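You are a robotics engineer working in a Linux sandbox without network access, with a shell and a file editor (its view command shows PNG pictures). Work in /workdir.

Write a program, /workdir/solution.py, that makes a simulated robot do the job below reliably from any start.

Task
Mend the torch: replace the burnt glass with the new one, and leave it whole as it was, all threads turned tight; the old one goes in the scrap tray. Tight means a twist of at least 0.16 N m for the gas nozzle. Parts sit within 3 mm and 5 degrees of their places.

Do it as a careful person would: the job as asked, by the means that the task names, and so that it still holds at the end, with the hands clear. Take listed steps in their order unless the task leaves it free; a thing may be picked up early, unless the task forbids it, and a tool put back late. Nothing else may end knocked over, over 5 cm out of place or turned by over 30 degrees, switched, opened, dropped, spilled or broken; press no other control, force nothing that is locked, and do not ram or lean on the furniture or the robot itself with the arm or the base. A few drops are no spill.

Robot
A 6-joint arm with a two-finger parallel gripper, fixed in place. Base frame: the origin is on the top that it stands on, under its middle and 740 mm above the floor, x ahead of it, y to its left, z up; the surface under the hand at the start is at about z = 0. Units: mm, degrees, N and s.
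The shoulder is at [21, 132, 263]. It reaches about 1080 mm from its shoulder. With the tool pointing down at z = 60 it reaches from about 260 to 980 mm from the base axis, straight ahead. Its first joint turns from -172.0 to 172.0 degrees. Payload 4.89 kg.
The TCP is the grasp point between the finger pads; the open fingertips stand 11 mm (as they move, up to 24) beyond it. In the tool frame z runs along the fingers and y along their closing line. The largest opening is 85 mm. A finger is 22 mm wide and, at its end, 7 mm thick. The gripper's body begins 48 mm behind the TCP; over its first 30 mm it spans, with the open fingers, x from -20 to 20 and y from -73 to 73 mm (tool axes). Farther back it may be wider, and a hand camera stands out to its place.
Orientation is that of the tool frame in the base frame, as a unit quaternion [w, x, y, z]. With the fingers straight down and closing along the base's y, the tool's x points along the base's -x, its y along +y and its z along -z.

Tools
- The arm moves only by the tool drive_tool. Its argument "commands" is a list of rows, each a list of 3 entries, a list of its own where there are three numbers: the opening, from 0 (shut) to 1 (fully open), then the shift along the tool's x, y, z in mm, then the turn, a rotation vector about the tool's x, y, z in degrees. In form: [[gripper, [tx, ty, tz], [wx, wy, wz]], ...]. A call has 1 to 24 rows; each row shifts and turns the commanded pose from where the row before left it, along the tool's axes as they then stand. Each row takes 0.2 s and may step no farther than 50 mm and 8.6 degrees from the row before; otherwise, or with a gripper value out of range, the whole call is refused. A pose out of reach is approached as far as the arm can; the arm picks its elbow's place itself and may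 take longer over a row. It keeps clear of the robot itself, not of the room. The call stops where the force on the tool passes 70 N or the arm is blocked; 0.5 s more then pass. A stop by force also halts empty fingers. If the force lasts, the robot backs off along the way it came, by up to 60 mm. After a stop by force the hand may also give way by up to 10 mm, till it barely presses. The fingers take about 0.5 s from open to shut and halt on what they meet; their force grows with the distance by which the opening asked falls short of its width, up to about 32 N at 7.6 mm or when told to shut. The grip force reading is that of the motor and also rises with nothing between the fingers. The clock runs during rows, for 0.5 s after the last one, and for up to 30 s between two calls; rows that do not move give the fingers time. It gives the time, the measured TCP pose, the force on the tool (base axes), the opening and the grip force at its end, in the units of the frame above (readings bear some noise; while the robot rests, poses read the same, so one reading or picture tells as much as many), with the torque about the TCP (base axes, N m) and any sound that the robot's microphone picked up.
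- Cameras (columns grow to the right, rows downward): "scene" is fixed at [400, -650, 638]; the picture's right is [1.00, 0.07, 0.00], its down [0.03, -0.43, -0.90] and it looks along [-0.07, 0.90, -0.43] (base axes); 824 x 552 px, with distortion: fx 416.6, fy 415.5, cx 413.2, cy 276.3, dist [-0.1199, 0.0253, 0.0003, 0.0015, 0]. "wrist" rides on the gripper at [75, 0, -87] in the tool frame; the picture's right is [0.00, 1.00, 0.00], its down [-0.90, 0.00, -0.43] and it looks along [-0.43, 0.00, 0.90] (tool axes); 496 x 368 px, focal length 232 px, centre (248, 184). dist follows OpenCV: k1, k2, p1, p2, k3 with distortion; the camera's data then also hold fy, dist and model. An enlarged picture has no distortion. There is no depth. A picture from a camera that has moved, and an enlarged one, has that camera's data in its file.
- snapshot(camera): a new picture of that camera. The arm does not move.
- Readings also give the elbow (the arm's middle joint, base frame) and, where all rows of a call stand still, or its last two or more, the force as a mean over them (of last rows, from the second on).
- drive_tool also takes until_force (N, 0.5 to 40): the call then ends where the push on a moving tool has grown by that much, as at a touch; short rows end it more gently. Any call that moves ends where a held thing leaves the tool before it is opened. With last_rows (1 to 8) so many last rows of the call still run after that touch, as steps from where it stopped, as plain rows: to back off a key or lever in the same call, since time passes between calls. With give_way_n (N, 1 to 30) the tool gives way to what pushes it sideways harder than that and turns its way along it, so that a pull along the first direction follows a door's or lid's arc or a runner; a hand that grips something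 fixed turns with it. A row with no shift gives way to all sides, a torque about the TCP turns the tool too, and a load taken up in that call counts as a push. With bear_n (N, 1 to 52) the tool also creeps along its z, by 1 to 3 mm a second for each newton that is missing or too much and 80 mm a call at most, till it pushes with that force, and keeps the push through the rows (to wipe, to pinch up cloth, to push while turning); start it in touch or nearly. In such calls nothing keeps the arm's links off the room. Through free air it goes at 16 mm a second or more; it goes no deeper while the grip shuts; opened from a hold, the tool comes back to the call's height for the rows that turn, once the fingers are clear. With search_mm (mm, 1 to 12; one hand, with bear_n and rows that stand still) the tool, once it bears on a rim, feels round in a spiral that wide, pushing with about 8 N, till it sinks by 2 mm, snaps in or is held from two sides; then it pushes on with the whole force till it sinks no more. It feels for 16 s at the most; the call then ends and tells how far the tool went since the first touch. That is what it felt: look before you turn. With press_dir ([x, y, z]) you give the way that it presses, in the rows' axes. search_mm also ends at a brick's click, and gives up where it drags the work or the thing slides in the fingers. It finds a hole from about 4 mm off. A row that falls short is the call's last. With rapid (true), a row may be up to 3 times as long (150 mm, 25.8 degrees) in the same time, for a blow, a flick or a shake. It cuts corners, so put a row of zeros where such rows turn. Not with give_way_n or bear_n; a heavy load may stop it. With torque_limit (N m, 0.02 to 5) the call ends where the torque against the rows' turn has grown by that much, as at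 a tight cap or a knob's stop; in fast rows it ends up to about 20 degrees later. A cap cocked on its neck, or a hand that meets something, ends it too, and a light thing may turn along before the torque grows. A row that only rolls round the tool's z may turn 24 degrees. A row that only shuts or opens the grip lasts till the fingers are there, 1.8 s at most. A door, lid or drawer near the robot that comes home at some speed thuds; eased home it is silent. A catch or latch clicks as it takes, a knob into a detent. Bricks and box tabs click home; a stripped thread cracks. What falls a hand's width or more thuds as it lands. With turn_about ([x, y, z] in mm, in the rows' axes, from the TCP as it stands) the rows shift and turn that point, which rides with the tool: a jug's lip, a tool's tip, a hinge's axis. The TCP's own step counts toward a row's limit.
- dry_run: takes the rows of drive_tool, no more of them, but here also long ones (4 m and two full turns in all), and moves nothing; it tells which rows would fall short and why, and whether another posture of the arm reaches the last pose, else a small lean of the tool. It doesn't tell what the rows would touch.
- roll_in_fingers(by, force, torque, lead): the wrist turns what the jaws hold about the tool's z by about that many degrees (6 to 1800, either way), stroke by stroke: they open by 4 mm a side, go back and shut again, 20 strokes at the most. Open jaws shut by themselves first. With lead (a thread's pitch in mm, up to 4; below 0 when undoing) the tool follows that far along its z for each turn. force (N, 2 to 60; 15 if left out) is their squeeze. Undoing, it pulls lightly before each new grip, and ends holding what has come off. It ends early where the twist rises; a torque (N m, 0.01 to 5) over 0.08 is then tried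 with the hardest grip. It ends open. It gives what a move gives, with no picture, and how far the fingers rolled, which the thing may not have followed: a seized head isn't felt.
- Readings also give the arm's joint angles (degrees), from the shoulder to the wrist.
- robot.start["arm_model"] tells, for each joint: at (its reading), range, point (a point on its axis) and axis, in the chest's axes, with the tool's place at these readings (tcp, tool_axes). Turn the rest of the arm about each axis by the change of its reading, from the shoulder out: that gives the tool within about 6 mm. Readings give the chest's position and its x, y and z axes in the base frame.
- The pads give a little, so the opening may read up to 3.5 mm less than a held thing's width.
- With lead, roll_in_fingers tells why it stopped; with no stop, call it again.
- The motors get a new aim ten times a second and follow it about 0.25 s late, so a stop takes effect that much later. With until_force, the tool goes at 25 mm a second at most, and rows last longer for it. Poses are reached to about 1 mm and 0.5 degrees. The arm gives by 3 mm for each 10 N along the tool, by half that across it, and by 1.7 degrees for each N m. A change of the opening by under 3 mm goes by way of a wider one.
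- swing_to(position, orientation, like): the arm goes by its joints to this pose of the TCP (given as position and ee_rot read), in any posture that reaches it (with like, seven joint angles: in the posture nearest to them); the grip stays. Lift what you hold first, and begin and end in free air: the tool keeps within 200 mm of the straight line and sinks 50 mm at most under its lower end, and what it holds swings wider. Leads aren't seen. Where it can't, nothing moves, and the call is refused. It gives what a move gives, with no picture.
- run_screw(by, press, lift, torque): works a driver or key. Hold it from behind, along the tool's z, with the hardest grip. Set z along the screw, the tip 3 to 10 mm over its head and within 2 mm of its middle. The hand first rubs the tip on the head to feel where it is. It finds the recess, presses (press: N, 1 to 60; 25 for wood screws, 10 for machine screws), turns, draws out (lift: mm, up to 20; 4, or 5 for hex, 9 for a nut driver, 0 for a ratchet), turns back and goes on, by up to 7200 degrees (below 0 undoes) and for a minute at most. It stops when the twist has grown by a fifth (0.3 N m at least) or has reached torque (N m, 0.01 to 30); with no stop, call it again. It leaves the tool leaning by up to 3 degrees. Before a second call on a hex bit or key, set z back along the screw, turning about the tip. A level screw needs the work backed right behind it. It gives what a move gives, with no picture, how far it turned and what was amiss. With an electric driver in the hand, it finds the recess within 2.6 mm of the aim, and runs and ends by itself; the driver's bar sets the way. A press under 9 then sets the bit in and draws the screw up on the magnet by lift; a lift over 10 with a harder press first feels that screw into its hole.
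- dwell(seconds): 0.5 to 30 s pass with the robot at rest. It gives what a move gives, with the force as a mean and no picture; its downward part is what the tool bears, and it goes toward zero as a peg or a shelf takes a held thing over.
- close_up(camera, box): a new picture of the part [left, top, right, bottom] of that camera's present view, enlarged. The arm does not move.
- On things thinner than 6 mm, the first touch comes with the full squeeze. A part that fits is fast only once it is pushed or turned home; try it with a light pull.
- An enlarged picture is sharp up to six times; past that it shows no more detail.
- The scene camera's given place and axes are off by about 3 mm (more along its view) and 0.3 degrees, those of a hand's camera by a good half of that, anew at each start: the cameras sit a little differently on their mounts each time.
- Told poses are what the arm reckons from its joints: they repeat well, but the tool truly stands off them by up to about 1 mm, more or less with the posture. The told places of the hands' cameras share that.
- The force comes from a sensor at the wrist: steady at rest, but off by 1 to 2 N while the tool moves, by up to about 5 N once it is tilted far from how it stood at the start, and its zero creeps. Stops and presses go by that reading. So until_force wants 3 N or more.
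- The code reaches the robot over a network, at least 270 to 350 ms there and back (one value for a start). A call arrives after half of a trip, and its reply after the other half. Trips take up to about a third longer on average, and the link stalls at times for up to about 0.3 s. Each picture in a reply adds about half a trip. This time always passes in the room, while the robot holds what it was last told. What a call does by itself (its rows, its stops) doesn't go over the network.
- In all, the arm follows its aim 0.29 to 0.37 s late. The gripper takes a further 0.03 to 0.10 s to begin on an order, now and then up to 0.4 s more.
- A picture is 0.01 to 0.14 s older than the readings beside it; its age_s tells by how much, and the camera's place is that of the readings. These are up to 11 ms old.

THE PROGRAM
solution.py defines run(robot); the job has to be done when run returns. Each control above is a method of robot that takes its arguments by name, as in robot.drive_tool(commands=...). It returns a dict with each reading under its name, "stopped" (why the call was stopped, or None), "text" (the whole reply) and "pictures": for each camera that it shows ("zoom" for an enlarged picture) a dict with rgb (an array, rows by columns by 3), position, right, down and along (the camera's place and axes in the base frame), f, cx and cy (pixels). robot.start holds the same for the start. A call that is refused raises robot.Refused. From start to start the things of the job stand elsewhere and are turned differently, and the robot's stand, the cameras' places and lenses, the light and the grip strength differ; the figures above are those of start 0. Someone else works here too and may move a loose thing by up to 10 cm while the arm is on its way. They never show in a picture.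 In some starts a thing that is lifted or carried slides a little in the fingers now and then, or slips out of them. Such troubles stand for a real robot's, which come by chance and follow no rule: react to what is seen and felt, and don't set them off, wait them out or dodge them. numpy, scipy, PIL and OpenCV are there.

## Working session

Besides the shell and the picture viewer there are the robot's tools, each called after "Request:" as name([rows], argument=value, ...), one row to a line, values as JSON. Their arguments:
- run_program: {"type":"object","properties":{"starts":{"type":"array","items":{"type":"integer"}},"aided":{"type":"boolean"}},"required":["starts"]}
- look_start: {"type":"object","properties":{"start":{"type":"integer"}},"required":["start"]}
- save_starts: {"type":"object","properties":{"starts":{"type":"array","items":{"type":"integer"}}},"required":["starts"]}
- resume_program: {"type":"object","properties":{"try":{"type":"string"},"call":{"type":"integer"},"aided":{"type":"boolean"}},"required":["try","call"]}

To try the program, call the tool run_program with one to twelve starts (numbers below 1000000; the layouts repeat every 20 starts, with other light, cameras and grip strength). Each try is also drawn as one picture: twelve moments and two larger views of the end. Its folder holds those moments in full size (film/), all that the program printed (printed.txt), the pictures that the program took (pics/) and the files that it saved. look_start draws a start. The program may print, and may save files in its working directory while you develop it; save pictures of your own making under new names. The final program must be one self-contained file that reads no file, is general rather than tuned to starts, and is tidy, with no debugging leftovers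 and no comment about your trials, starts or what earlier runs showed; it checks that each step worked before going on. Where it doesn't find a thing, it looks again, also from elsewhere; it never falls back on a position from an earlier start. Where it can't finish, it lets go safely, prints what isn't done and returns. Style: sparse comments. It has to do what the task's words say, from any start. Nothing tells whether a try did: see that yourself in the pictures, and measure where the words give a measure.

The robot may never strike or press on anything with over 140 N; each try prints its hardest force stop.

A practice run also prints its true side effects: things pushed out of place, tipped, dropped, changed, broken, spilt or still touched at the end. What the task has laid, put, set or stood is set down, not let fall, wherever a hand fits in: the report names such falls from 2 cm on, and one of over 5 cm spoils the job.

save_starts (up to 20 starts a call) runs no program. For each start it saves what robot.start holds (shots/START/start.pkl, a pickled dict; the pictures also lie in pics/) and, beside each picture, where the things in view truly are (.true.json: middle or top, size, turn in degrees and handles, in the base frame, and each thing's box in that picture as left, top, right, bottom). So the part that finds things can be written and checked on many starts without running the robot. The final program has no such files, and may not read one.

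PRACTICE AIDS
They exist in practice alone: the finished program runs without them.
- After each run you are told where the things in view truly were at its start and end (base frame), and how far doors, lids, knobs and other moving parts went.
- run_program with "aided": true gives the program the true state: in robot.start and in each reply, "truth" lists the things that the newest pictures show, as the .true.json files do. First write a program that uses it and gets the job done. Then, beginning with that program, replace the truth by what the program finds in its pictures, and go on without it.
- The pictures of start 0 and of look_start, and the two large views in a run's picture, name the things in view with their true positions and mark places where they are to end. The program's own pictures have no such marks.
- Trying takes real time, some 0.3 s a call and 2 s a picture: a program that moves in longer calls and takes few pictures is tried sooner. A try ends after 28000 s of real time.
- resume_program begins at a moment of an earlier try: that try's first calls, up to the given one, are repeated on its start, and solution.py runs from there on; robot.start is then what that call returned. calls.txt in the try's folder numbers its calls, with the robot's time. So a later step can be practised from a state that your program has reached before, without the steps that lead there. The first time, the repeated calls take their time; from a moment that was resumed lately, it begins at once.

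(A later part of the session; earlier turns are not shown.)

```bash
cd /workdir && cat src/50_job.py
```

```text
# ---------------------------------------------------------------- the bench

class Bench:
    """What is known of the bench, and how to look for things on it."""

    def __init__(self, arm, eyes):
        self.arm, self.eyes = arm, eyes
        self.neck = None        # where the torch's axis meets the table
        self.lengthwise = None
        self.tray = None
        self.overviews = []
        self.known = {}         # where each part was last seen or left
        self.mishaps = []       # poses of the hand at which something went wrong

    def seat(self, part):
        return Pose(at(self.neck, part.seat), UP)

    def in_torch(self, pose):
        return apart(pose.foot, self.neck) < 6 and 70 < pose.foot[2] < 105 and angle(pose.axis, UP) < 12

    def look_from(self, point):
        """A picture from high up. Away from the torch there may be walls: the hand feels its way."""
        arm = self.arm
        point = arm.nearest(at(point, HIGH), HIGH_REACH)
        guard = 10 if self.neck is None or apart(point, self.neck) > 280 else None
        arm.rise(HIGH)
        start = arm.position
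        if arm.move(point, arm.upright(point), guard, roughly=True):
            arm.move(arm.position + 30 * unit(start - arm.position), arm.rotation, roughly=True)
        return self.eyes.wide()

    def is_over(self, point, within):
        return apart(self.arm.nearest(point, HIGH_REACH), self.arm.position) < within

    def sweep(self, views, near, count):
        """Lookouts over open table that between them cover the reach, the nearest first."""
        points = [at(self.arm.hub, 0) + r * heading(a) for a in range(-120, 121, 20) for r in (480, 800)]
        points = [point for point in points if table_round(views, point, 100) > 0.7]
        return sorted(points, key=lambda point: apart(point, near))[:count]

    def torch_guesses(self, view):
        """Places at which a view from the side shows copper above black above blue."""
        points = grid(self.arm.hub, REACH[1], 5)
        score = self.arm.reaches(points).astype(float)
        for colour, heights in (("bright copper", (121, 129, 137)), ("black", (88, 98, 108))):
            score *= np.mean([view.match(colour, points + UP * z) for z in heights], 0)
        score *= 0.05 + ndimage.uniform_filter(view.match("blue", points + UP * 45), 21)
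        return peaks(points, score, 120, 3)

    def survey(self):
        """Find the torch, then look at it from all round to calibrate the hand camera."""
        arm, eyes, scene = self.arm, self.eyes, self.eyes.scene()
        for lookout in chain(self.torch_guesses(scene), self.sweep([scene], arm.position, 20)):
            pose = self.pick_out(NOZZLE, self.look_from(lookout), lookout)
            if pose:
                break
        else:
            raise Trouble("the torch is nowhere to be seen")
        sightings, self.overviews = [], []
        for height, wrists in ((HIGH, (135, 45, -45, -135)), (OVER - 15, (-135, -45, 45, 135))):
            for wrist in wrists:
                arm.travel(at(pose.foot, height), arm.upright(pose.foot, wrist), height)
                if height == HIGH:
                    self.overviews.append(eyes.wide())
                seen = eyes.measure(NOZZLE, Pose(at(pose.foot, NOZZLE.seat), UP), 4, lean=0.3)
                if seen:
                    pose = pose if sightings else seen
                    sightings.append((eyes.last, NOZZLE.middle(seen)))
            if len(sightings) < (3 if height == HIGH else 6):
                raise Mishap("the nozzle isn't seen clearly")
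        self.neck = at(eyes.calibrate(sightings, NOZZLE.seat + NOZZLE.height / 2), 0)
        self.lengthwise = max(map(heading, range(360)), key=self.torch_match)
        self.known = {part: self.seat(part) for part in (NOZZLE, GAS_RING, BURNT_GLASS)}

    def torch_match(self, direction):
        """How well the overviews bear out a torch that points that way."""
        def share(colour, xs, y, z):
            points = self.neck + np.array([[direction * x + np.cross(UP, direction) * side * y + UP * z
                                            for x in xs] for side in (-1, 1)])
            return np.mean([view.match(colour, points) for view in self.overviews])

        edge = range(60, 200, 10)
        return share("blue", range(40, 90, 10), 20, 68) + share("table", edge, 60, 10) - share("table", edge, 50, 10)

    def heights(self, points, margin, part):
        """The height of the torch, the tray and all parts but this one near each point."""
        x = (points - self.neck) @ self.lengthwise
        y = np.abs((points - self.neck) @ np.cross(UP, self.lengthwise))
        tops = [top * (x > first - margin) * (x < last + margin) * (y < half + margin)
                for first, last, half, top in TORCH]
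        tops.append(NECK_TOP * (apart(points, self.neck) < NECK_RADIUS + margin))
        depth = self.tray.depth(points)
        tops += [TRAY_FLOOR * (depth > 0), TRAY_RIM * (np.abs(depth - 2) < 3 + margin)]
        for other, pose in self.known.items():
            if other is not part:
                middle = other.middle(pose)
                tops.append((middle[2] + other.height / 2) * (apart(points, middle) < other.radius + margin))
        return np.max(tops, 0)

    def lookouts(self, colour, sizes, near):
        """Places from which to look for a thing with a patch of that colour and size."""
        def patches(views):
            found = [blob.centre for view in views for blob in view.blobs(colour, 10)
                     if sizes[0] < blob.sides[1] < sizes[1] and self.arm.reaches(blob.centre, -40)
                     and table_round([view], blob.centre, blob.sides[1] / 2 + 55) > 0.25]
            return sorted(found, key=lambda point: apart(point, self.neck if near is None else near))[:8]

        def places():
            yield from patches(self.overviews) if near is None else [near]
            yield from patches([self.eyes.scene()])
            yield self.neck
            yield from self.sweep(self.overviews, self.neck, 6)

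        visited = []
        for place in places():
            if all(apart(place, other) > 50 for other in visited):
                visited.append(place)
                yield place

    def plausible(self, part, pose):
        low, middle = part.lowest(pose), part.middle(pose)
        if self.neck is None:
            return abs(low - part.seat) < 15 and not toppled(pose)
        if part is GAS_RING and np.mean([v.match("brass", middle[None, None]) for v in self.overviews]) > 0.3:
            return False    # brass that showed while the ring was still covered
        return -15 < low < 22 + self.heights(middle, part.radius, part)

    def pick_out(self, part, view, near):
        """The part's rough pose, if it is one of the patches of its colour in this view."""
        size = 2 * part.radius
        points = [blob.centre for blob in view.blobs(part.hue, part.height / 2)
                  if 7.5 < blob.sides[1] < 2.2 * size and self.arm.reaches(blob.centre, -60)
                  and table_round([view], blob.centre, 120) > 0.15]
        if part is BURNT_GLASS:     # red on red: it is the only detail on the tray's floor
            floor = grid(self.tray.centre, 70, 2) + UP * 22
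            detail = np.abs(ndimage.gaussian_laplace(view.match("dark", floor), 0.7))
            detail = ndimage.gaussian_filter(detail * (self.tray.depth(floor) > 13), 5)
            points = [p for p in points if self.tray.depth(p) < -12] + list(peaks(floor, detail, 9, 2))
        fits = []
        for point in sorted(points, key=lambda point: apart(point, near))[:5]:
            close = self.eyes.close(point, 2.2 * size)
            guesses = list(part.guesses(close, point))
            rough = sorted((part.fit(close, pose, 5) for pose in guesses), key=merit)
            fits.append(part.best_fit(close, guesses[:2] + [fit.pose for fit in rough[-3:]], 3,
                                      allowed=lambda pose: self.plausible(part, pose)))
            if merit(fits[-1]) > 0.65:
                break
        fit = max(fits, key=merit, default=None)
        if fit and is_good(fit):
            middle, axis = part.middle(fit.pose), fit.pose.axis
            if abs(axis[2]) > 0.9:      # which way up can only be told from close by
                axis, middle = UP, view.on_plane(view.project(middle), max(middle[2], part.height / 2))
            return part.posed(middle, axis)

    def find(self, part):
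        """Bring the hand close over the part, turned for grasping it. Returns its pose."""
        last = self.known.get(part)
        if last and self.in_torch(last):
            pose = self.inspect(part, last, self.arm.upright(self.neck))
            if pose:
                return pose
        for lookout in self.lookouts(part.hue, (10, 70), last and part.middle(last)):
            for _ in range(3):
                view = self.look_from(lookout)
                pose = self.pick_out(part, view, lookout)
                if pose is None:
                    break
                lookout = part.middle(pose)
                pose = self.is_over(lookout, 30) and self.close_in(part, pose, view)
                if pose:
                    return pose
        raise Trouble(f"the {part.name} is nowhere to be seen")

    def close_in(self, part, pose, view):
        """Look at the part from behind the best grasp, till the pose and the grasp agree."""
        either_way = part is not NOZZLE
        for _ in range(3):
            rough, pose = pose, self.inspect(part, pose, self.best_grasp(part, pose, view), either_way)
            if pose is None or angle(pose.axis, rough.axis) < 5:
                break
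            either_way = either_way and self.eyes.last.end_on(pose)
        return pose

    def inspect(self, part, pose, rotation, either_way=False):
        self.arm.travel(part.grasp_point(pose, rotation) - NEAR * rotation[:, 2], rotation, OVER)
        pose = self.eyes.measure(part, pose, 4, either_way=either_way)
        if pose:
            self.known[part] = pose
        return pose

    def bare(self, points, part):
        """How surely each point of the table is free of anything but that part."""
        seen = np.max([view.match("table", points) for view in self.overviews], 0)
        return seen * (self.heights(points, 8, part) == 0)

    def risk(self, part, pose, rotation, views):
        """How much speaks against having the hand round the part in this rotation."""
        arm, target, back = self.arm, part.grasp_point(pose, rotation), -rotation[:, 2]
        points = target + hand_shape(part) @ rotation.T
        way = np.array([points + back * distance for distance in (0, NEAR / 2, NEAR)])
        tight, loose = ((self.heights(way, margin, part) - way[..., 2]).max() for margin in (1, 7))
        risk = np.interp(tight, (-1, 1, 60), (0, 12, 30)) + 1.5 * ramp(loose, -1, 3)
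        ground = np.array([points, target + 1.8 * (points - target)]) * [1, 1, 0]
        accounted = (self.heights(ground, 12, part) > 0) | (apart(ground, part.middle(pose)) < part.radius + 12)
        risk += 0.1 * np.sum(~accounted * (1 - np.max([view.match("table", ground) for view in views], 0)))
        risk += 10 * ramp(apart(target + back * arm.tool, arm.hub), 300, 280)
        risk += 100 * (abs(arm.wrist_for(target, rotation)) > 168)
        return risk + 4 * sum(apart(point, target) < 70 and np.linalg.norm(turn_vector(aim.T @ rotation)) < 20
                              for point, aim in self.mishaps)

    def best_grasp(self, part, pose, view):
        """The rotation of the hand that keeps clear and leaves the least righting to do."""
        def cost(rotation):
            axis = rotation.T @ pose.axis
            left = angle(turn([0, righting(axis), 0]) @ axis, -UP)
            work = (part is not BURNT_GLASS) * (3 * ramp(angle(axis, -UP), 0, 14) + left / 25)
            effort = angle(rotation[:, 2], -UP) / 50 + abs(self.arm.wrist_for(pose.foot, rotation)) / 150
            end_on = 1.5 * (6 < pitch(axis) % 180 < 45)     # the camera would look along the axis
            return work + effort + end_on + self.risk(part, pose, rotation, [view] + self.overviews)

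        if self.in_torch(pose):
            return self.arm.upright(self.neck)
        rotations = sorted(part.grasps(pose), key=cost)[:60]
        return next((r for r in rotations if self.arm.can_approach(part.grasp_point(pose, r), r)), rotations[0])

    def best_release(self, part, spot):
        """The rotation of the hand for standing the part on that spot."""
        def cost(wrist):
            risk = self.risk(part, Pose(spot, UP), self.arm.upright(spot, wrist), self.overviews)
            return risk + abs(wrist - self.arm.wrist) / 100

        return self.arm.upright(spot, min(range(-150, 151, 15), key=cost))

    def tray_in(self, view):
        for blob in view.blobs("red", TRAY_RIM):
            if (np.abs(blob.sides - TRAY_SIZE) < 20).all():
                return blob

    def find_tray(self):
        for lookout in self.lookouts("red", (90, 190), self.tray and self.tray.centre):
            for _ in range(3):
                tray = self.tray_in(self.look_from(lookout))
                if tray is None:
                    break
                self.tray, lookout = tray, tray.centre
                if self.is_over(lookout, 40):
                    return
        raise Trouble("the scrap tray is nowhere to be seen")

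    def beside_tray(self, part):
        """A free place from which to bring the part in low over the tray's rim."""
        def cost(point):
            high, low = np.linspace(self.arm.position, point, 20), np.linspace(point, self.tray.centre, 10)
            tight = sum(self.heights(low, margin, part).max() > TRAY_RIM for margin in range(25, 70, 5))
            risk = self.risk(part, Pose(point, UP), self.arm.upright(point), self.overviews)
            return risk + tight + max(self.tray.depth(high).max(), -45) / 10 + apart(point, high[0]) / 100

        points = [self.tray.centre + 135 * heading(a) for a in range(0, 360, 10)]
        return min((point for point in points if self.arm.reaches(point, 70)), key=cost)

    def free_spots(self, part, wanted=85):
        """Places near the torch with bare table all round, the best first."""
        points = grid(self.neck, 400, 5)
        bare = self.bare(points, part) > 0.5
        room = 5 * ndimage.distance_transform_edt(np.pad(bare, 1))[1:-1, 1:-1]
        cost = apart(points, self.neck) + 4 * np.maximum(wanted - room, 0)
        return peaks(points, (room >= 45) * self.arm.reaches(points, 100) / (1 + cost), 70, 6)

    def work_place(self, part):
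        """A free spot, and the side to which the tool may lean far over there."""
        def cost(choice):
            spot, side = choice
            strip = spot + np.array([[side * x + np.cross(UP, side) * y for y in range(-60, 61, 20)]
                                     for x in range(40, 301, 20)])
            clutter = (1 - self.bare(strip, part)).mean(1)
            return clutter @ np.linspace(3, 1, len(clutter)) + max(apart(spot, self.arm.hub) - 600, 0) / 20

        return min(((spot, heading(self.arm.swing(spot) + side * offset))
                    for spot in self.free_spots(part, 110) for side in (-1, 1) for offset in (30, 45, 60, 75)),
                   key=cost)


# ---------------------------------------------------------------- the job

class Job:
    def __init__(self, robot):
        self.arm = Arm(robot)
        self.eyes = Eyes(self.arm)
        self.bench = Bench(self.arm, self.eyes)

    def check_held(self):
        """Measure how the part sits in the fingers, for it may have slid."""
        part, due = self.arm.part, self.arm.held_pose
        view = self.eyes.close(part.middle(due), 1.6 * part.radius + 8)
        fit = part.best_fit(view, [due], 2.5)
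        if merit(fit) < 0.62:
            across, middle = self.arm.rotation[:, 1], part.middle(due)
            poses = [part.posed(middle - UP * drop, turn(across * lean) @ due.axis)
                     for drop in (0, 7) for lean in (-40, -20, 0, 20, 40)]
            fit = max(fit, part.best_fit(view, poses, 3.5), key=merit)
        if is_good(fit):
            self.arm.hold(part, fit.pose)
        else:
            self.arm.lose_track()
        return is_good(fit)

    def erect(self, rotation):
        """The rotation, tilted so that a part held roughly upright is quite so."""
        axis = rotation @ self.arm.grasp.axis
        return align(axis, UP) @ rotation if 1.5 < angle(axis, UP) < 35 else rotation

    def clear_height(self):
        """The height of the hand at which the held part passes over the torch."""
        arm = self.arm
        return arm.part.entry + 24 + arm.doubt + max(arm.position[2] - arm.part.lowest(arm.held_pose), 26)

    def carry(self, point, rotation):
        height = self.clear_height()
        self.arm.travel(at(point, height), rotation, height)

    def close_on(self, part):
        self.arm.grip(0)
        width = self.arm.state["gripper_width"]
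        if min(abs(width - 2 * part.radius), abs(width - part.height)) > 3.2:
            self.arm.grip(part.opening)
            raise Mishap(f"the fingers missed the {part.name}")

    def pick(self, part, pose):
        """Grasp the part from just behind it, and lift it."""
        arm, seated = self.arm, self.bench.in_torch(pose)
        target = part.grasp_point(pose, arm.aim)
        if seated:
            target = at(self.bench.neck, target[2])
        arm.grip(part.opening)
        arm.move(target - 45 * arm.aim[:, 2])
        if arm.move(target, guard=6, step=5):
            if np.linalg.norm(arm.position - target) > 5:
                raise Mishap(f"a finger met something beside the {part.name}")
            arm.move(arm.position + UP)
        seen = self.eyes.measure(part, pose)
        if seen is None or np.linalg.norm(part.middle(seen) - part.middle(pose)) > 4:
            raise Mishap(f"the {part.name} isn't between the fingers")
        self.close_on(part)
        arm.hold(part, seen)
        if seated and part is NOZZLE:
            self.unscrew()
        if arm.move(arm.position + UP * (28 if part is NOZZLE else 12), guard=10):
            raise Mishap(f"the {part.name} is caught")

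    def take(self, part):
        """Pick the part up from wherever it is; one that is to be used is righted first."""
        for _ in range(6):
            self.pick(part, self.bench.find(part))
            if part is BURNT_GLASS or angle(self.arm.grasp.axis, -UP) < 14:
                return
            self.right()
        raise Trouble(f"the {part.name} doesn't stay upright")

    def let_go(self):
        arm = self.arm
        self.bench.known[arm.part] = arm.held_pose
        opening, arm.part = arm.part.opening, None
        arm.grip(opening)

    def set_down(self, point, rotation, slack=5):
        """Put the held part on a surface at that point; false if something is in the way."""
        arm, part = self.arm, self.arm.part
        pose = Pose(rotation @ arm.grasp.foot, rotation @ arm.grasp.axis)
        target = point - at(part.middle(pose), part.lowest(pose))
        arm.move(target + UP * (max(35, part.height) + arm.doubt), rotation)
        if not arm.move(target + UP * (slack + 3 + arm.doubt), guard=5):
            arm.move(target - UP * 6, guard=4, step=1.5)
        if arm.position[2] > target[2] + slack:
            self.check_held()
            if part.lowest(arm.held_pose) > point[2] + slack + arm.doubt:
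                arm.rise(self.clear_height())
                return False
        self.let_go()
        arm.move(arm.position - NEAR * arm.aim[:, 2])
        return True

    def is_free(self, spot):
        """Whether nothing has come to lie on the spot under the hand."""
        arm, view = self.arm, self.eyes.wide()
        points = grid(spot, arm.part.radius + 12, 3)
        shown = ndimage.binary_erosion(arm.part.cast(view, arm.held_pose, view.project(points)) == 0, iterations=3)
        taken = sum(view.match(colour, points) for colour in ("red", "brass", "bright copper", "pale")) > 0.5
        return (shown & taken).sum() < 15

    def park(self):
        """Put the held part on a free piece of table."""
        part = self.arm.part
        for spot in self.bench.free_spots(part):
            self.carry(spot, self.bench.best_release(part, spot))
            self.check_held()
            if self.is_free(spot) and self.set_down(spot, self.erect(self.arm.aim)):
                return
        raise Trouble(f"there is no free place for the {part.name}")

    def right(self):
        """Put a part that is held askew down with the tool leaning over. If the grasp doesn't
        allow that, lay it ready for one that does."""
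        arm = self.arm
        spot, side = self.bench.work_place(arm.part)
        self.check_held()
        tilt = righting(arm.grasp.axis)
        if tilt:
            level = facing(-side * tilt)
        else:
            level = turn(UP * (bearing(side) - bearing(DOWN @ arm.grasp.axis))) @ DOWN
        self.carry(spot, level)
        arm.move(arm.position, turn(np.cross(UP, side) * abs(tilt)) @ level)
        done = self.set_down(spot, arm.aim, slack=12)
        arm.rise(OVER - 50)
        arm.move(arm.position, level)
        if not done:
            self.park()

    def take_off(self, part):
        self.take(part)
        self.park()

    def scrap(self):
        """Carry the burnt glass into the tray just above its rim, and set it down there."""
        arm, bench = self.arm, self.bench
        self.take(BURNT_GLASS)
        if bench.tray.depth(arm.position) < 0:
            beside = bench.beside_tray(BURNT_GLASS)
            self.carry(beside, arm.upright(beside))
            tray = bench.tray_in(self.eyes.wide())
            if tray and apart(tray.centre, bench.tray.centre) > 15:
                bench.tray = tray
        self.check_held()
        lift = TRAY_RIM + 14 + arm.doubt - BURNT_GLASS.lowest(arm.held_pose)
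        if arm.move(arm.position + UP * lift, guard=6):
            raise Mishap("something is in the way beside the tray")
        spot = at(bench.tray.centre, TRAY_FLOOR)
        inward = arm.nearest(spot, (350, 890)) - spot
        spot += unit(inward) * min(np.linalg.norm(inward), 12)
        placed = self.set_down(spot, self.erect(arm.upright(spot)))
        if not placed:
            self.park()
        bench.find_tray()
        if not placed or bench.tray.depth(BURNT_GLASS.middle(bench.known[BURNT_GLASS])) < 10:
            raise Mishap("the burnt glass isn't in the tray")

    def insert(self):
        """Lower the held part into its seat; true if it went all the way."""
        arm, part, neck = self.arm, self.arm.part, self.bench.neck
        foot = at(neck, part.seat + THREAD * (part is NOZZLE))
        above = at(neck, part.entry + 8)
        for fine in (False, True):
            if not self.check_held() or toppled(arm.held_pose):
                return False
            rotation = self.erect(arm.upright(neck))
            if fine:
                arm.settle(above, rotation, 0.4, arm.grasp.foot)
            else:
                arm.move(above - rotation @ arm.grasp.foot, rotation)
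        due = (foot - rotation @ arm.grasp.foot)[2]
        if part is not NOZZLE or not arm.move(at(arm.position, due + 9), guard=4, step=3):
            arm.move(at(arm.position, due - 4), guard=4, step=1)
        if arm.position[2] > due + 2:
            arm.drive([(ZERO, ZERO)] * 8, bear_n=6, search_mm=3.5)
            self.check_held()
            return arm.held_pose.foot[2] < foot[2] + 2.5
        return True

    def sits(self, part):
        due = self.bench.seat(part)
        pose = self.bench.inspect(part, due, self.arm.upright(self.bench.neck))
        return bool(pose) and np.linalg.norm(pose.foot - due.foot) < 2.5 and angle(pose.axis, UP) < 4

    def fit_in(self, part):
        arm, bench = self.arm, self.bench
        under = {GAS_RING: NEW_GLASS, NOZZLE: GAS_RING}.get(part)
        if under and not self.sits(under):      # covered, or knocked out by a fall
            self.take_off(part)
            if not self.sits(under):
                self.fit_in(under)
        self.take(part)
        self.carry(bench.neck, arm.upright(bench.neck))
        for _ in range(2):
            if self.insert():
                break
            if arm.rise(self.clear_height(), guard=10):
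                raise Mishap(f"the {part.name} is caught")
        else:
            self.park()
            raise Mishap(f"the {part.name} doesn't go in")
        if part is NOZZLE:
            self.screw_on()
        self.let_go()
        if not self.sits(part):
            raise Mishap(f"the {part.name} doesn't sit in its place")

    def regrip(self, height, wrist):
        """Take hold of the nozzle anew, with the wrist at that angle."""
        arm, foot = self.arm, at(self.bench.neck, height)
        arm.grip(NOZZLE.opening)
        if angle(arm.rotation[:, 2], -UP) > 2 or apart(arm.position, foot) > 3:
            arm.move(foot + UP * NOZZLE.grip, arm.upright(foot, arm.wrist))
        arm.roll(wrist)
        arm.settle(foot + UP * NOZZLE.grip, arm.aim, 0.9)
        self.close_on(NOZZLE)
        arm.hold(NOZZLE, Pose(at(arm.position, height), UP))

    def unscrew(self):
        """Turn stroke by stroke till a light pull lifts the nozzle."""
        arm, height = self.arm, self.arm.held_pose.foot[2]
        for _ in range(8):
            start = arm.wrist
            arm.roll(-WRIST_LIMIT, lead=PITCH, torque_limit=0.9)
            if not arm.move(arm.position + UP * 8, guard=6, step=2):
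                return
            height = min(height + PITCH * (start - arm.wrist) / 360, NOZZLE.seat + THREAD)
            self.regrip(height, WRIST_LIMIT)
        raise Trouble("the gas nozzle doesn't come off")

    def screw_on(self):
        """Quick strokes till the twist rises, then a slow one from a fresh grip till it is tight."""
        arm, height = self.arm, self.arm.held_pose.foot[2]
        self.regrip(height, -WRIST_LIMIT)
        for _ in range(9):
            start = arm.wrist
            snug = arm.roll(WRIST_LIMIT, step=9, lead=PITCH, torque_limit=0.07)
            height = max(height - PITCH * (arm.wrist - start) / 360, NOZZLE.seat)
            self.regrip(height, -20 if snug else -WRIST_LIMIT)
            if snug and arm.roll(arm.wrist + 34, step=1.5, lead=PITCH, torque_limit=TIGHT):
                return
        raise Mishap("the gas nozzle doesn't get tight")

    def free_hand(self):
        """Leave whatever is held where it can stay, and lift the open hand clear."""
        arm, part = self.arm, self.arm.part
        if part and arm.holding and not self.bench.in_torch(arm.held_pose):
            self.park()
        elif part:
            fell = arm.opening == 0 and not arm.holding
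            self.let_go()
            if fell:
                self.bench.known[part] = part.resting(self.bench.known[part].foot, UP)
        arm.rise(OVER)

    def attempt(self, name, step):
        for count in range(8):
            try:
                if count:
                    self.free_hand()
                return step()
            except Mishap as mishap:
                print(f"While {name}: {mishap}.")
                self.bench.mishaps.append((self.arm.position, self.arm.aim))
        raise Trouble("it went wrong too often")

    def mend(self):
        """Do the steps in turn. Returns the names of those that aren't done."""
        steps = [("finding the torch", self.bench.survey),
                 ("finding the scrap tray", self.bench.find_tray),
                 ("taking off the gas nozzle", lambda: self.take_off(NOZZLE)),
                 ("taking off the gas ring", lambda: self.take_off(GAS_RING)),
                 ("putting the burnt glass in the scrap tray", self.scrap),
                 ("fitting the new glass", lambda: self.fit_in(NEW_GLASS)),
                 ("fitting the gas ring", lambda: self.fit_in(GAS_RING)),
                 ("screwing the gas nozzle tight", lambda: self.fit_in(NOZZLE))]
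        undone = [name for name, _ in steps]
        for name, step in steps:
            try:
                self.attempt(name, step)
                undone.remove(name)
            except (Trouble, self.arm.robot.Refused) as trouble:
                print(f"Gave up {name}: {trouble}.")
                self.withdraw()
                if step != self.scrap or self.bench.in_torch(self.bench.known[BURNT_GLASS]):
                    break
        return undone

    def withdraw(self):
        """Empty the hand, setting a part down where it is if it can't be parked, and go up."""
        arm = self.arm
        for _ in range(2):
            with suppress(Mishap, Trouble, arm.robot.Refused):
                self.free_hand()
                arm.rise(HIGH)
                return
            with suppress(Mishap, arm.robot.Refused):
                if arm.part and arm.holding:
                    arm.move(at(arm.position, 20), guard=4, step=3)
                    self.let_go()


def run(robot):
    job = Job(robot)
    undone = job.mend()
    job.withdraw()
    print("Not done: " + "; ".join(undone) + "." if undone else "The torch is mended.")
```

```bash
cd /workdir && cat src/20_parts.py src/25_shapes.py
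```

```text
# ---------------------------------------------------------------- round parts

def merit(fit):
    return fit.edges * (1 + fit.area) / 2


def is_good(fit):
    return fit.area > 0.5 and fit.edges > np.interp(fit.area, (0.75, 0.9), (0.5, 0.36))


class Part:
    """A solid of revolution. Each line of its profile runs through (radius, height, material
    from there on). grip: the TCP's height over its foot; seat: its foot's height in the torch;
    entry: the height at which it first meets the torch; waist: where it is held when toppled;
    lying: its lean then; hue: the colour by which it is spotted; backdrop: a colour so like
    its own that any edge against it counts."""

    def __init__(self, name, colours, lines, grip, seat, entry, waist, lying=90, hue=None, backdrop=None):
        self.name, self.colours, self.hue, self.backdrop = name, colours, hue or colours[0], backdrop
        self.grip, self.seat, self.entry, self.waist, self.lying = grip, seat, entry, waist, lying
        self.materials = ["clear"] + sorted({p[2] for line in lines for p in line} - {"clear"})
        self.faces = [(*a[:2], *b[:2], self.materials.index(a[2]))
                      for line in lines for a, b in zip(line, line[1:])]
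        self.faint = np.array([m in ("clear", "black", "brass bore") for m in self.materials])
        self.rims = sorted({p[:2] for line in lines for p in line if p[0] > 0})
        self.radius = max(r for r, _ in self.rims)
        self.height = max(z for _, z in self.rims)
        self.opening = (2 * self.radius + 17) / 85

    def middle(self, pose):
        return pose.foot + pose.axis * self.height / 2

    def posed(self, middle, axis):
        return Pose(middle - axis * self.height / 2, axis)

    def lowest(self, pose):
        lean = np.hypot(*pose.axis[:2])
        return pose.foot[2] + min(z * pose.axis[2] - r * lean for r, z in self.rims)

    def resting(self, point, axis):
        """The pose on the table with its middle over that point."""
        pose = self.posed(at(point, 0), axis)
        return Pose(pose.foot - UP * self.lowest(pose), axis)

    def grasp_point(self, pose, rotation):
        waist = pose.foot + pose.axis * self.waist
        if not toppled(pose):
            return waist - rotation[:, 2] * (self.grip - self.waist)
        point = waist - rotation[:, 2] * 13
        return at(point, max(point[2], self.lowest(pose) + 28))

    def grasps(self, pose):
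        """The rotations of the hand in which the fingers close squarely on the part."""
        level = unit(np.cross(UP, pose.axis + [1e-6, 0, 0]))
        lines = [turn(pose.axis * a) @ level for a in range(0, 360, 12)]
        if self.height < self.radius * 2:
            lines += [pose.axis, -pose.axis]
        for y in lines:
            z = unit(y * y[2] - UP)
            rotation = np.c_[np.cross(y, z), y, z]
            for slant in (0, -9, 9, -20, 20, -35, 35, -pitch(rotation.T @ pose.axis)):
                slanted = rotation @ turn([0, slant, 0])
                if abs(y[2]) < 0.62 and angle(slanted[:, 2], -UP) < 46:
                    yield slanted

    def cast(self, view, pose, pixels):
        """The material that each pixel's ray meets first."""
        frame = align(UP, pose.axis)
        o = (view.origin - pose.foot) @ frame
        d = view.rays(pixels) @ frame
        nearest = np.full(d.shape[:-1], np.inf)
        found = np.zeros(d.shape[:-1], int)
        with np.errstate(all="ignore"):
            for r0, z0, r1, z1, material in self.faces:
                if z0 == z1:
                    t = (z0 - o[2]) / d[..., 2]
                    r = np.hypot(o[0] + t * d[..., 0], o[1] + t * d[..., 1])
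                    hits = [(t, (r - r0) * (r - r1) <= 0)]
                else:
                    k = (r1 - r0) / (z1 - z0)
                    q = r0 + k * (o[2] - z0)
                    a = d[..., 0] ** 2 + d[..., 1] ** 2 - (k * d[..., 2]) ** 2
                    b = d[..., :2] @ o[:2] - k * q * d[..., 2]
                    root = np.sqrt(b * b - a * (o[:2] @ o[:2] - q * q))
                    hits = [(t, (o[2] + t * d[..., 2] - z0) * (o[2] + t * d[..., 2] - z1) <= 0)
                            for t in ((-b - root) / a, (-b + root) / a)]
                for t, within in hits:
                    first = within & (t > 0) & (t < nearest)
                    nearest[first], found[first] = t[first], material
        return found

    def outline(self, view, pose):
        """Where the picture should change material: points, image normals, both materials."""
        frame = align(UP, pose.axis)
        eye = (view.origin - pose.foot) @ frame
        points, tangents = [], []
        for r, z in self.rims:
            a = np.linspace(0, 2 * np.pi, int(30 + 3 * r), endpoint=False)
            points.append(np.c_[r * np.cos(a), r * np.sin(a), z + 0 * a])
            tangents.append(np.c_[-np.sin(a), np.cos(a), 0 * a])
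        for r0, z0, r1, z1, _ in self.faces:
            if abs(z1 - z0) < 3:
                continue
            grazing = (r0 + (r1 - r0) / (z1 - z0) * (eye[2] - z0)) / max(np.hypot(*eye[:2]), 1e-6)
            for side in (-1, 1) if abs(grazing) < 1 else ():
                out = heading(bearing(eye) + side * np.degrees(np.arccos(grazing)))
                a, b = r0 * out + z0 * UP, r1 * out + z1 * UP
                t = np.linspace(0.08, 0.92, int(abs(z1 - z0) / 2))[:, None]
                points.append(a + t * (b - a))
                tangents.append(unit(b - a) + 0 * t)
        points = pose.foot + np.vstack(points) @ frame.T
        pixels = view.project(points)
        along = unit(view.project(points + 0.05 * np.vstack(tangents) @ frame.T) - pixels)
        normals = along[:, ::-1] * [1, -1]
        hair = 0.06 / view.mm_per_pixel(self.middle(pose))
        behind, ahead = self.cast(view, pose, pixels + np.array([-hair, hair])[:, None, None] * normals)
        keep = (behind != ahead) & view.shows(pixels, 4)
        return points[keep], normals[keep], behind[keep], ahead[keep]

    def edges(self, view, pose, reach):
        """Outline points, their normals, the nearby edges' pixels, whether each was seen,
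        and how surely it should have been."""
        points, normals, behind, ahead = self.outline(view, pose)
        due = np.where(self.faint[behind] & self.faint[ahead], 0.25, 1.0)
        if len(points) < 12:
            return points, normals, normals, np.zeros(len(points), bool), due
        pixels = view.project(points)
        steps = np.arange(-np.ceil(reach) - 3, np.ceil(reach) + 3.1, 0.5)
        lines = pixels[:, None] + steps[:, None] * normals[:, None]
        maps = np.array([sample(view.colour[m], lines) for m in self.materials])
        index = np.arange(len(points))
        match = maps[behind, index] - maps[ahead, index]
        change = np.clip(match[:, 1:-9] - match[:, 9:-1], 0, 1)
        if self.backdrop:
            like = sample(view.colour[self.backdrop], lines)
            change += like[:, 1:-9] * (behind == 0)[:, None] + like[:, 9:-1] * (ahead == 0)[:, None]
        rgb = sample(view.rgb, lines)
        contrast = np.linalg.norm(rgb[:, 3:-7] - rgb[:, 7:-3], axis=-1)
        steps = steps[5:-5]
        score = contrast * ramp(change, 0.1, 0.5) * np.exp(-0.5 * (steps / reach) ** 2)
        best = np.clip(score.argmax(1), 1, len(steps) - 2)
        for _ in range(2):
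            uphill = np.array([contrast[index, best + k] for k in (-1, 0, 1)]).argmax(0) - 1
            best = np.clip(best + uphill, 1, len(steps) - 2)
        a, b, c = (contrast[index, best + k] for k in (-1, 0, 1))
        shift = steps[best] + 0.5 * np.clip((a - c) / np.minimum(2 * (a - 2 * b + c), -1e-6), -1, 1)
        return points, normals, pixels + shift[:, None] * normals, score.max(1) > 4, due

    def fit(self, view, pose, within=3.0, trust=10.0, lean=20.0):
        """Pull the pose onto the picture's edges; trust (mm) and lean (degrees) say how far
        the given pose may be off, within how far off its outline may look (mm)."""
        start, start_axis = self.middle(pose), pose.axis
        middle, axis = start, start_axis
        scale = view.mm_per_pixel(middle)
        prior = 1 / np.repeat([trust, lean], 3) ** 2
        share = 0.0
        for reach in np.maximum(np.array([1, 0.7, 0.45, 0.3, 0.15, 0.1]) * within / scale, 2):
            points, normals, targets, seen, due = self.edges(view, self.posed(middle, axis), reach)
            if seen.sum() < 12:
                return Fit(self.posed(middle, axis), 0.0, 0.0)
            points, normals, targets = points[seen], normals[seen], targets[seen]
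            for _ in range(4):
                pixels = view.project(points)
                miss = ((targets - pixels) * normals).sum(1)
                slope = np.stack([((view.project(points + 0.01 * e) - pixels) * normals).sum(1) * 100
                                  for e in np.eye(3)], 1)
                slope = np.c_[slope, np.radians(np.cross(points - middle, slope))]
                weight = 0.5 / (1 + (miss / (0.35 * reach)) ** 2) ** 2
                drift = np.r_[middle - start, turn_vector(align(start_axis, axis))]
                normal = (slope.T * weight) @ slope + np.diag(prior)
                normal[3:, 3:] += 10 * np.outer(axis, axis)
                step = np.linalg.solve(normal, (slope.T * weight) @ miss - prior * drift)
                points = (points - middle) @ turn(step[3:]).T + middle + step[:3]
                middle, axis = middle + step[:3], turn(step[3:]) @ axis
            share = due[seen] @ (np.abs(miss) < max(1.2, 0.3 / scale)) / due.sum()
        pose = self.posed(middle, axis)
        return Fit(pose, share, self.overlap(view, pose))

    def best_fit(self, view, poses, spread, lean=10.0, allowed=lambda pose: True):
        """The best fit from the given poses and from spread mm round each of them.
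        A fit that changes the lean has to be clearly better than one that keeps it."""
        shifts = [ZERO] + [spread * view.axes @ heading(a) for a in range(0, 360, 60)]
        starts = [Pose(pose.foot + shift, pose.axis) for pose in poses for shift in shifts]
        fits = []
        for give in (0.3, lean):
            tries = [self.fit(view, pose, spread, lean=give) for pose in starts]
            fits.append(max((fit for fit in tries if allowed(fit.pose)), key=merit,
                            default=Fit(poses[0], 0.0, 0.0)))
        best = fits[1] if merit(fits[1]) > merit(fits[0]) + 0.05 else fits[0]
        finer = self.fit(view, best.pose, 1.0, lean=lean)
        return finer if best.edges and merit(finer) > merit(best) - 0.03 else best

    def overlap(self, view, pose):
        """The least share of any of the part's own colours that the picture bears out."""
        middle = self.middle(pose)
        half = np.hypot(self.radius, self.height / 2) / view.mm_per_pixel(middle)
        steps = np.linspace(-half, half, 36)
        pixels = view.project(middle) + np.stack(np.meshgrid(steps, steps), -1)
        found = self.cast(view, pose, pixels)
        shares = []
        for colour in self.colours:
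            own = (found == self.materials.index(colour)) & view.shows(pixels)
            if own.sum() > 25:
                shares.append(float(sample(view.colour[colour], pixels)[own].mean()))
        return min(shares, default=0.0)

    def guesses(self, view, point):
        """The ways of resting that would put the part's own colour round that point's pixel."""
        pixel = view.project(point)
        steps = np.linspace(-2.4, 2.4, 50) * self.radius / view.mm_per_pixel(point)
        pixels = pixel + np.stack(np.meshgrid(steps, steps), -1)
        axes = [UP, -UP] + [turn(heading(a) * self.lying) @ UP for a in range(0, 360, 30)]
        for pose in [self.resting(point, axis) for axis in axes] + [Pose(UP * self.seat, UP)]:
            z = self.middle(pose)[2]
            pose = self.posed(view.on_plane(pixel, z), pose.axis)
            own = pixels[self.cast(view, pose, pixels) == self.materials.index(self.colours[0])]
            if len(own):
                yield self.posed(view.on_plane(2 * pixel - (own.min(0) + own.max(0)) / 2, z), pose.axis)


def glass(name, rim, pane, **looks):
    lines = [[(10.9, 0, rim), (14, 0, rim), (14.9, 1.8, rim), (14.9, 18, rim), (10.9, 18, rim),
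              (10.9, 13, pane), (0, 13, pane)],
             [(10.9, 0, rim), (10.9, 10, pane), (0, 10, pane)]]
    return Part(name, (rim, pane), lines, grip=32.5, seat=82, entry=88, waist=9, **looks)


NEW_GLASS = glass("new glass", "red", "pane")
BURNT_GLASS = glass("burnt glass", "ember", "soot", hue="rust", backdrop="red")
GAS_RING = Part("brass gas ring", ("brass",),
                [[(7.9, 0, "brass"), (10.7, 0, "brass"), (10.7, 5, "brass"), (14.9, 5, "brass"),
                  (15, 16.8, "brass"), (14.5, 17.5, "brass"), (7.9, 17.5, "brass bore"),
                  (7.9, 0, "brass")]],
                grip=31, seat=94.6, entry=100, waist=11)
NOZZLE = Part("gas nozzle", ("copper", "black"),
              [[(0, 30, "black"), (20.3, 30, "black"), (20.3, 0, "black"), (23.9, 0, "black"),
                (23.9, 21.7, "black"), (22.4, 22, "black"), (20.9, 34, "black"), (17, 37.1, "black"),
                (14.6, 37.1, "copper"), (14.6, 42.9, "copper"), (4.44, 72, "copper"),
                (2.86, 72, "copper bore"), (2.86, 60, "copper bore"), (0, 60, "copper")]],
              grip=29, seat=80, entry=112, waist=13, lying=114, hue="bright copper")
```

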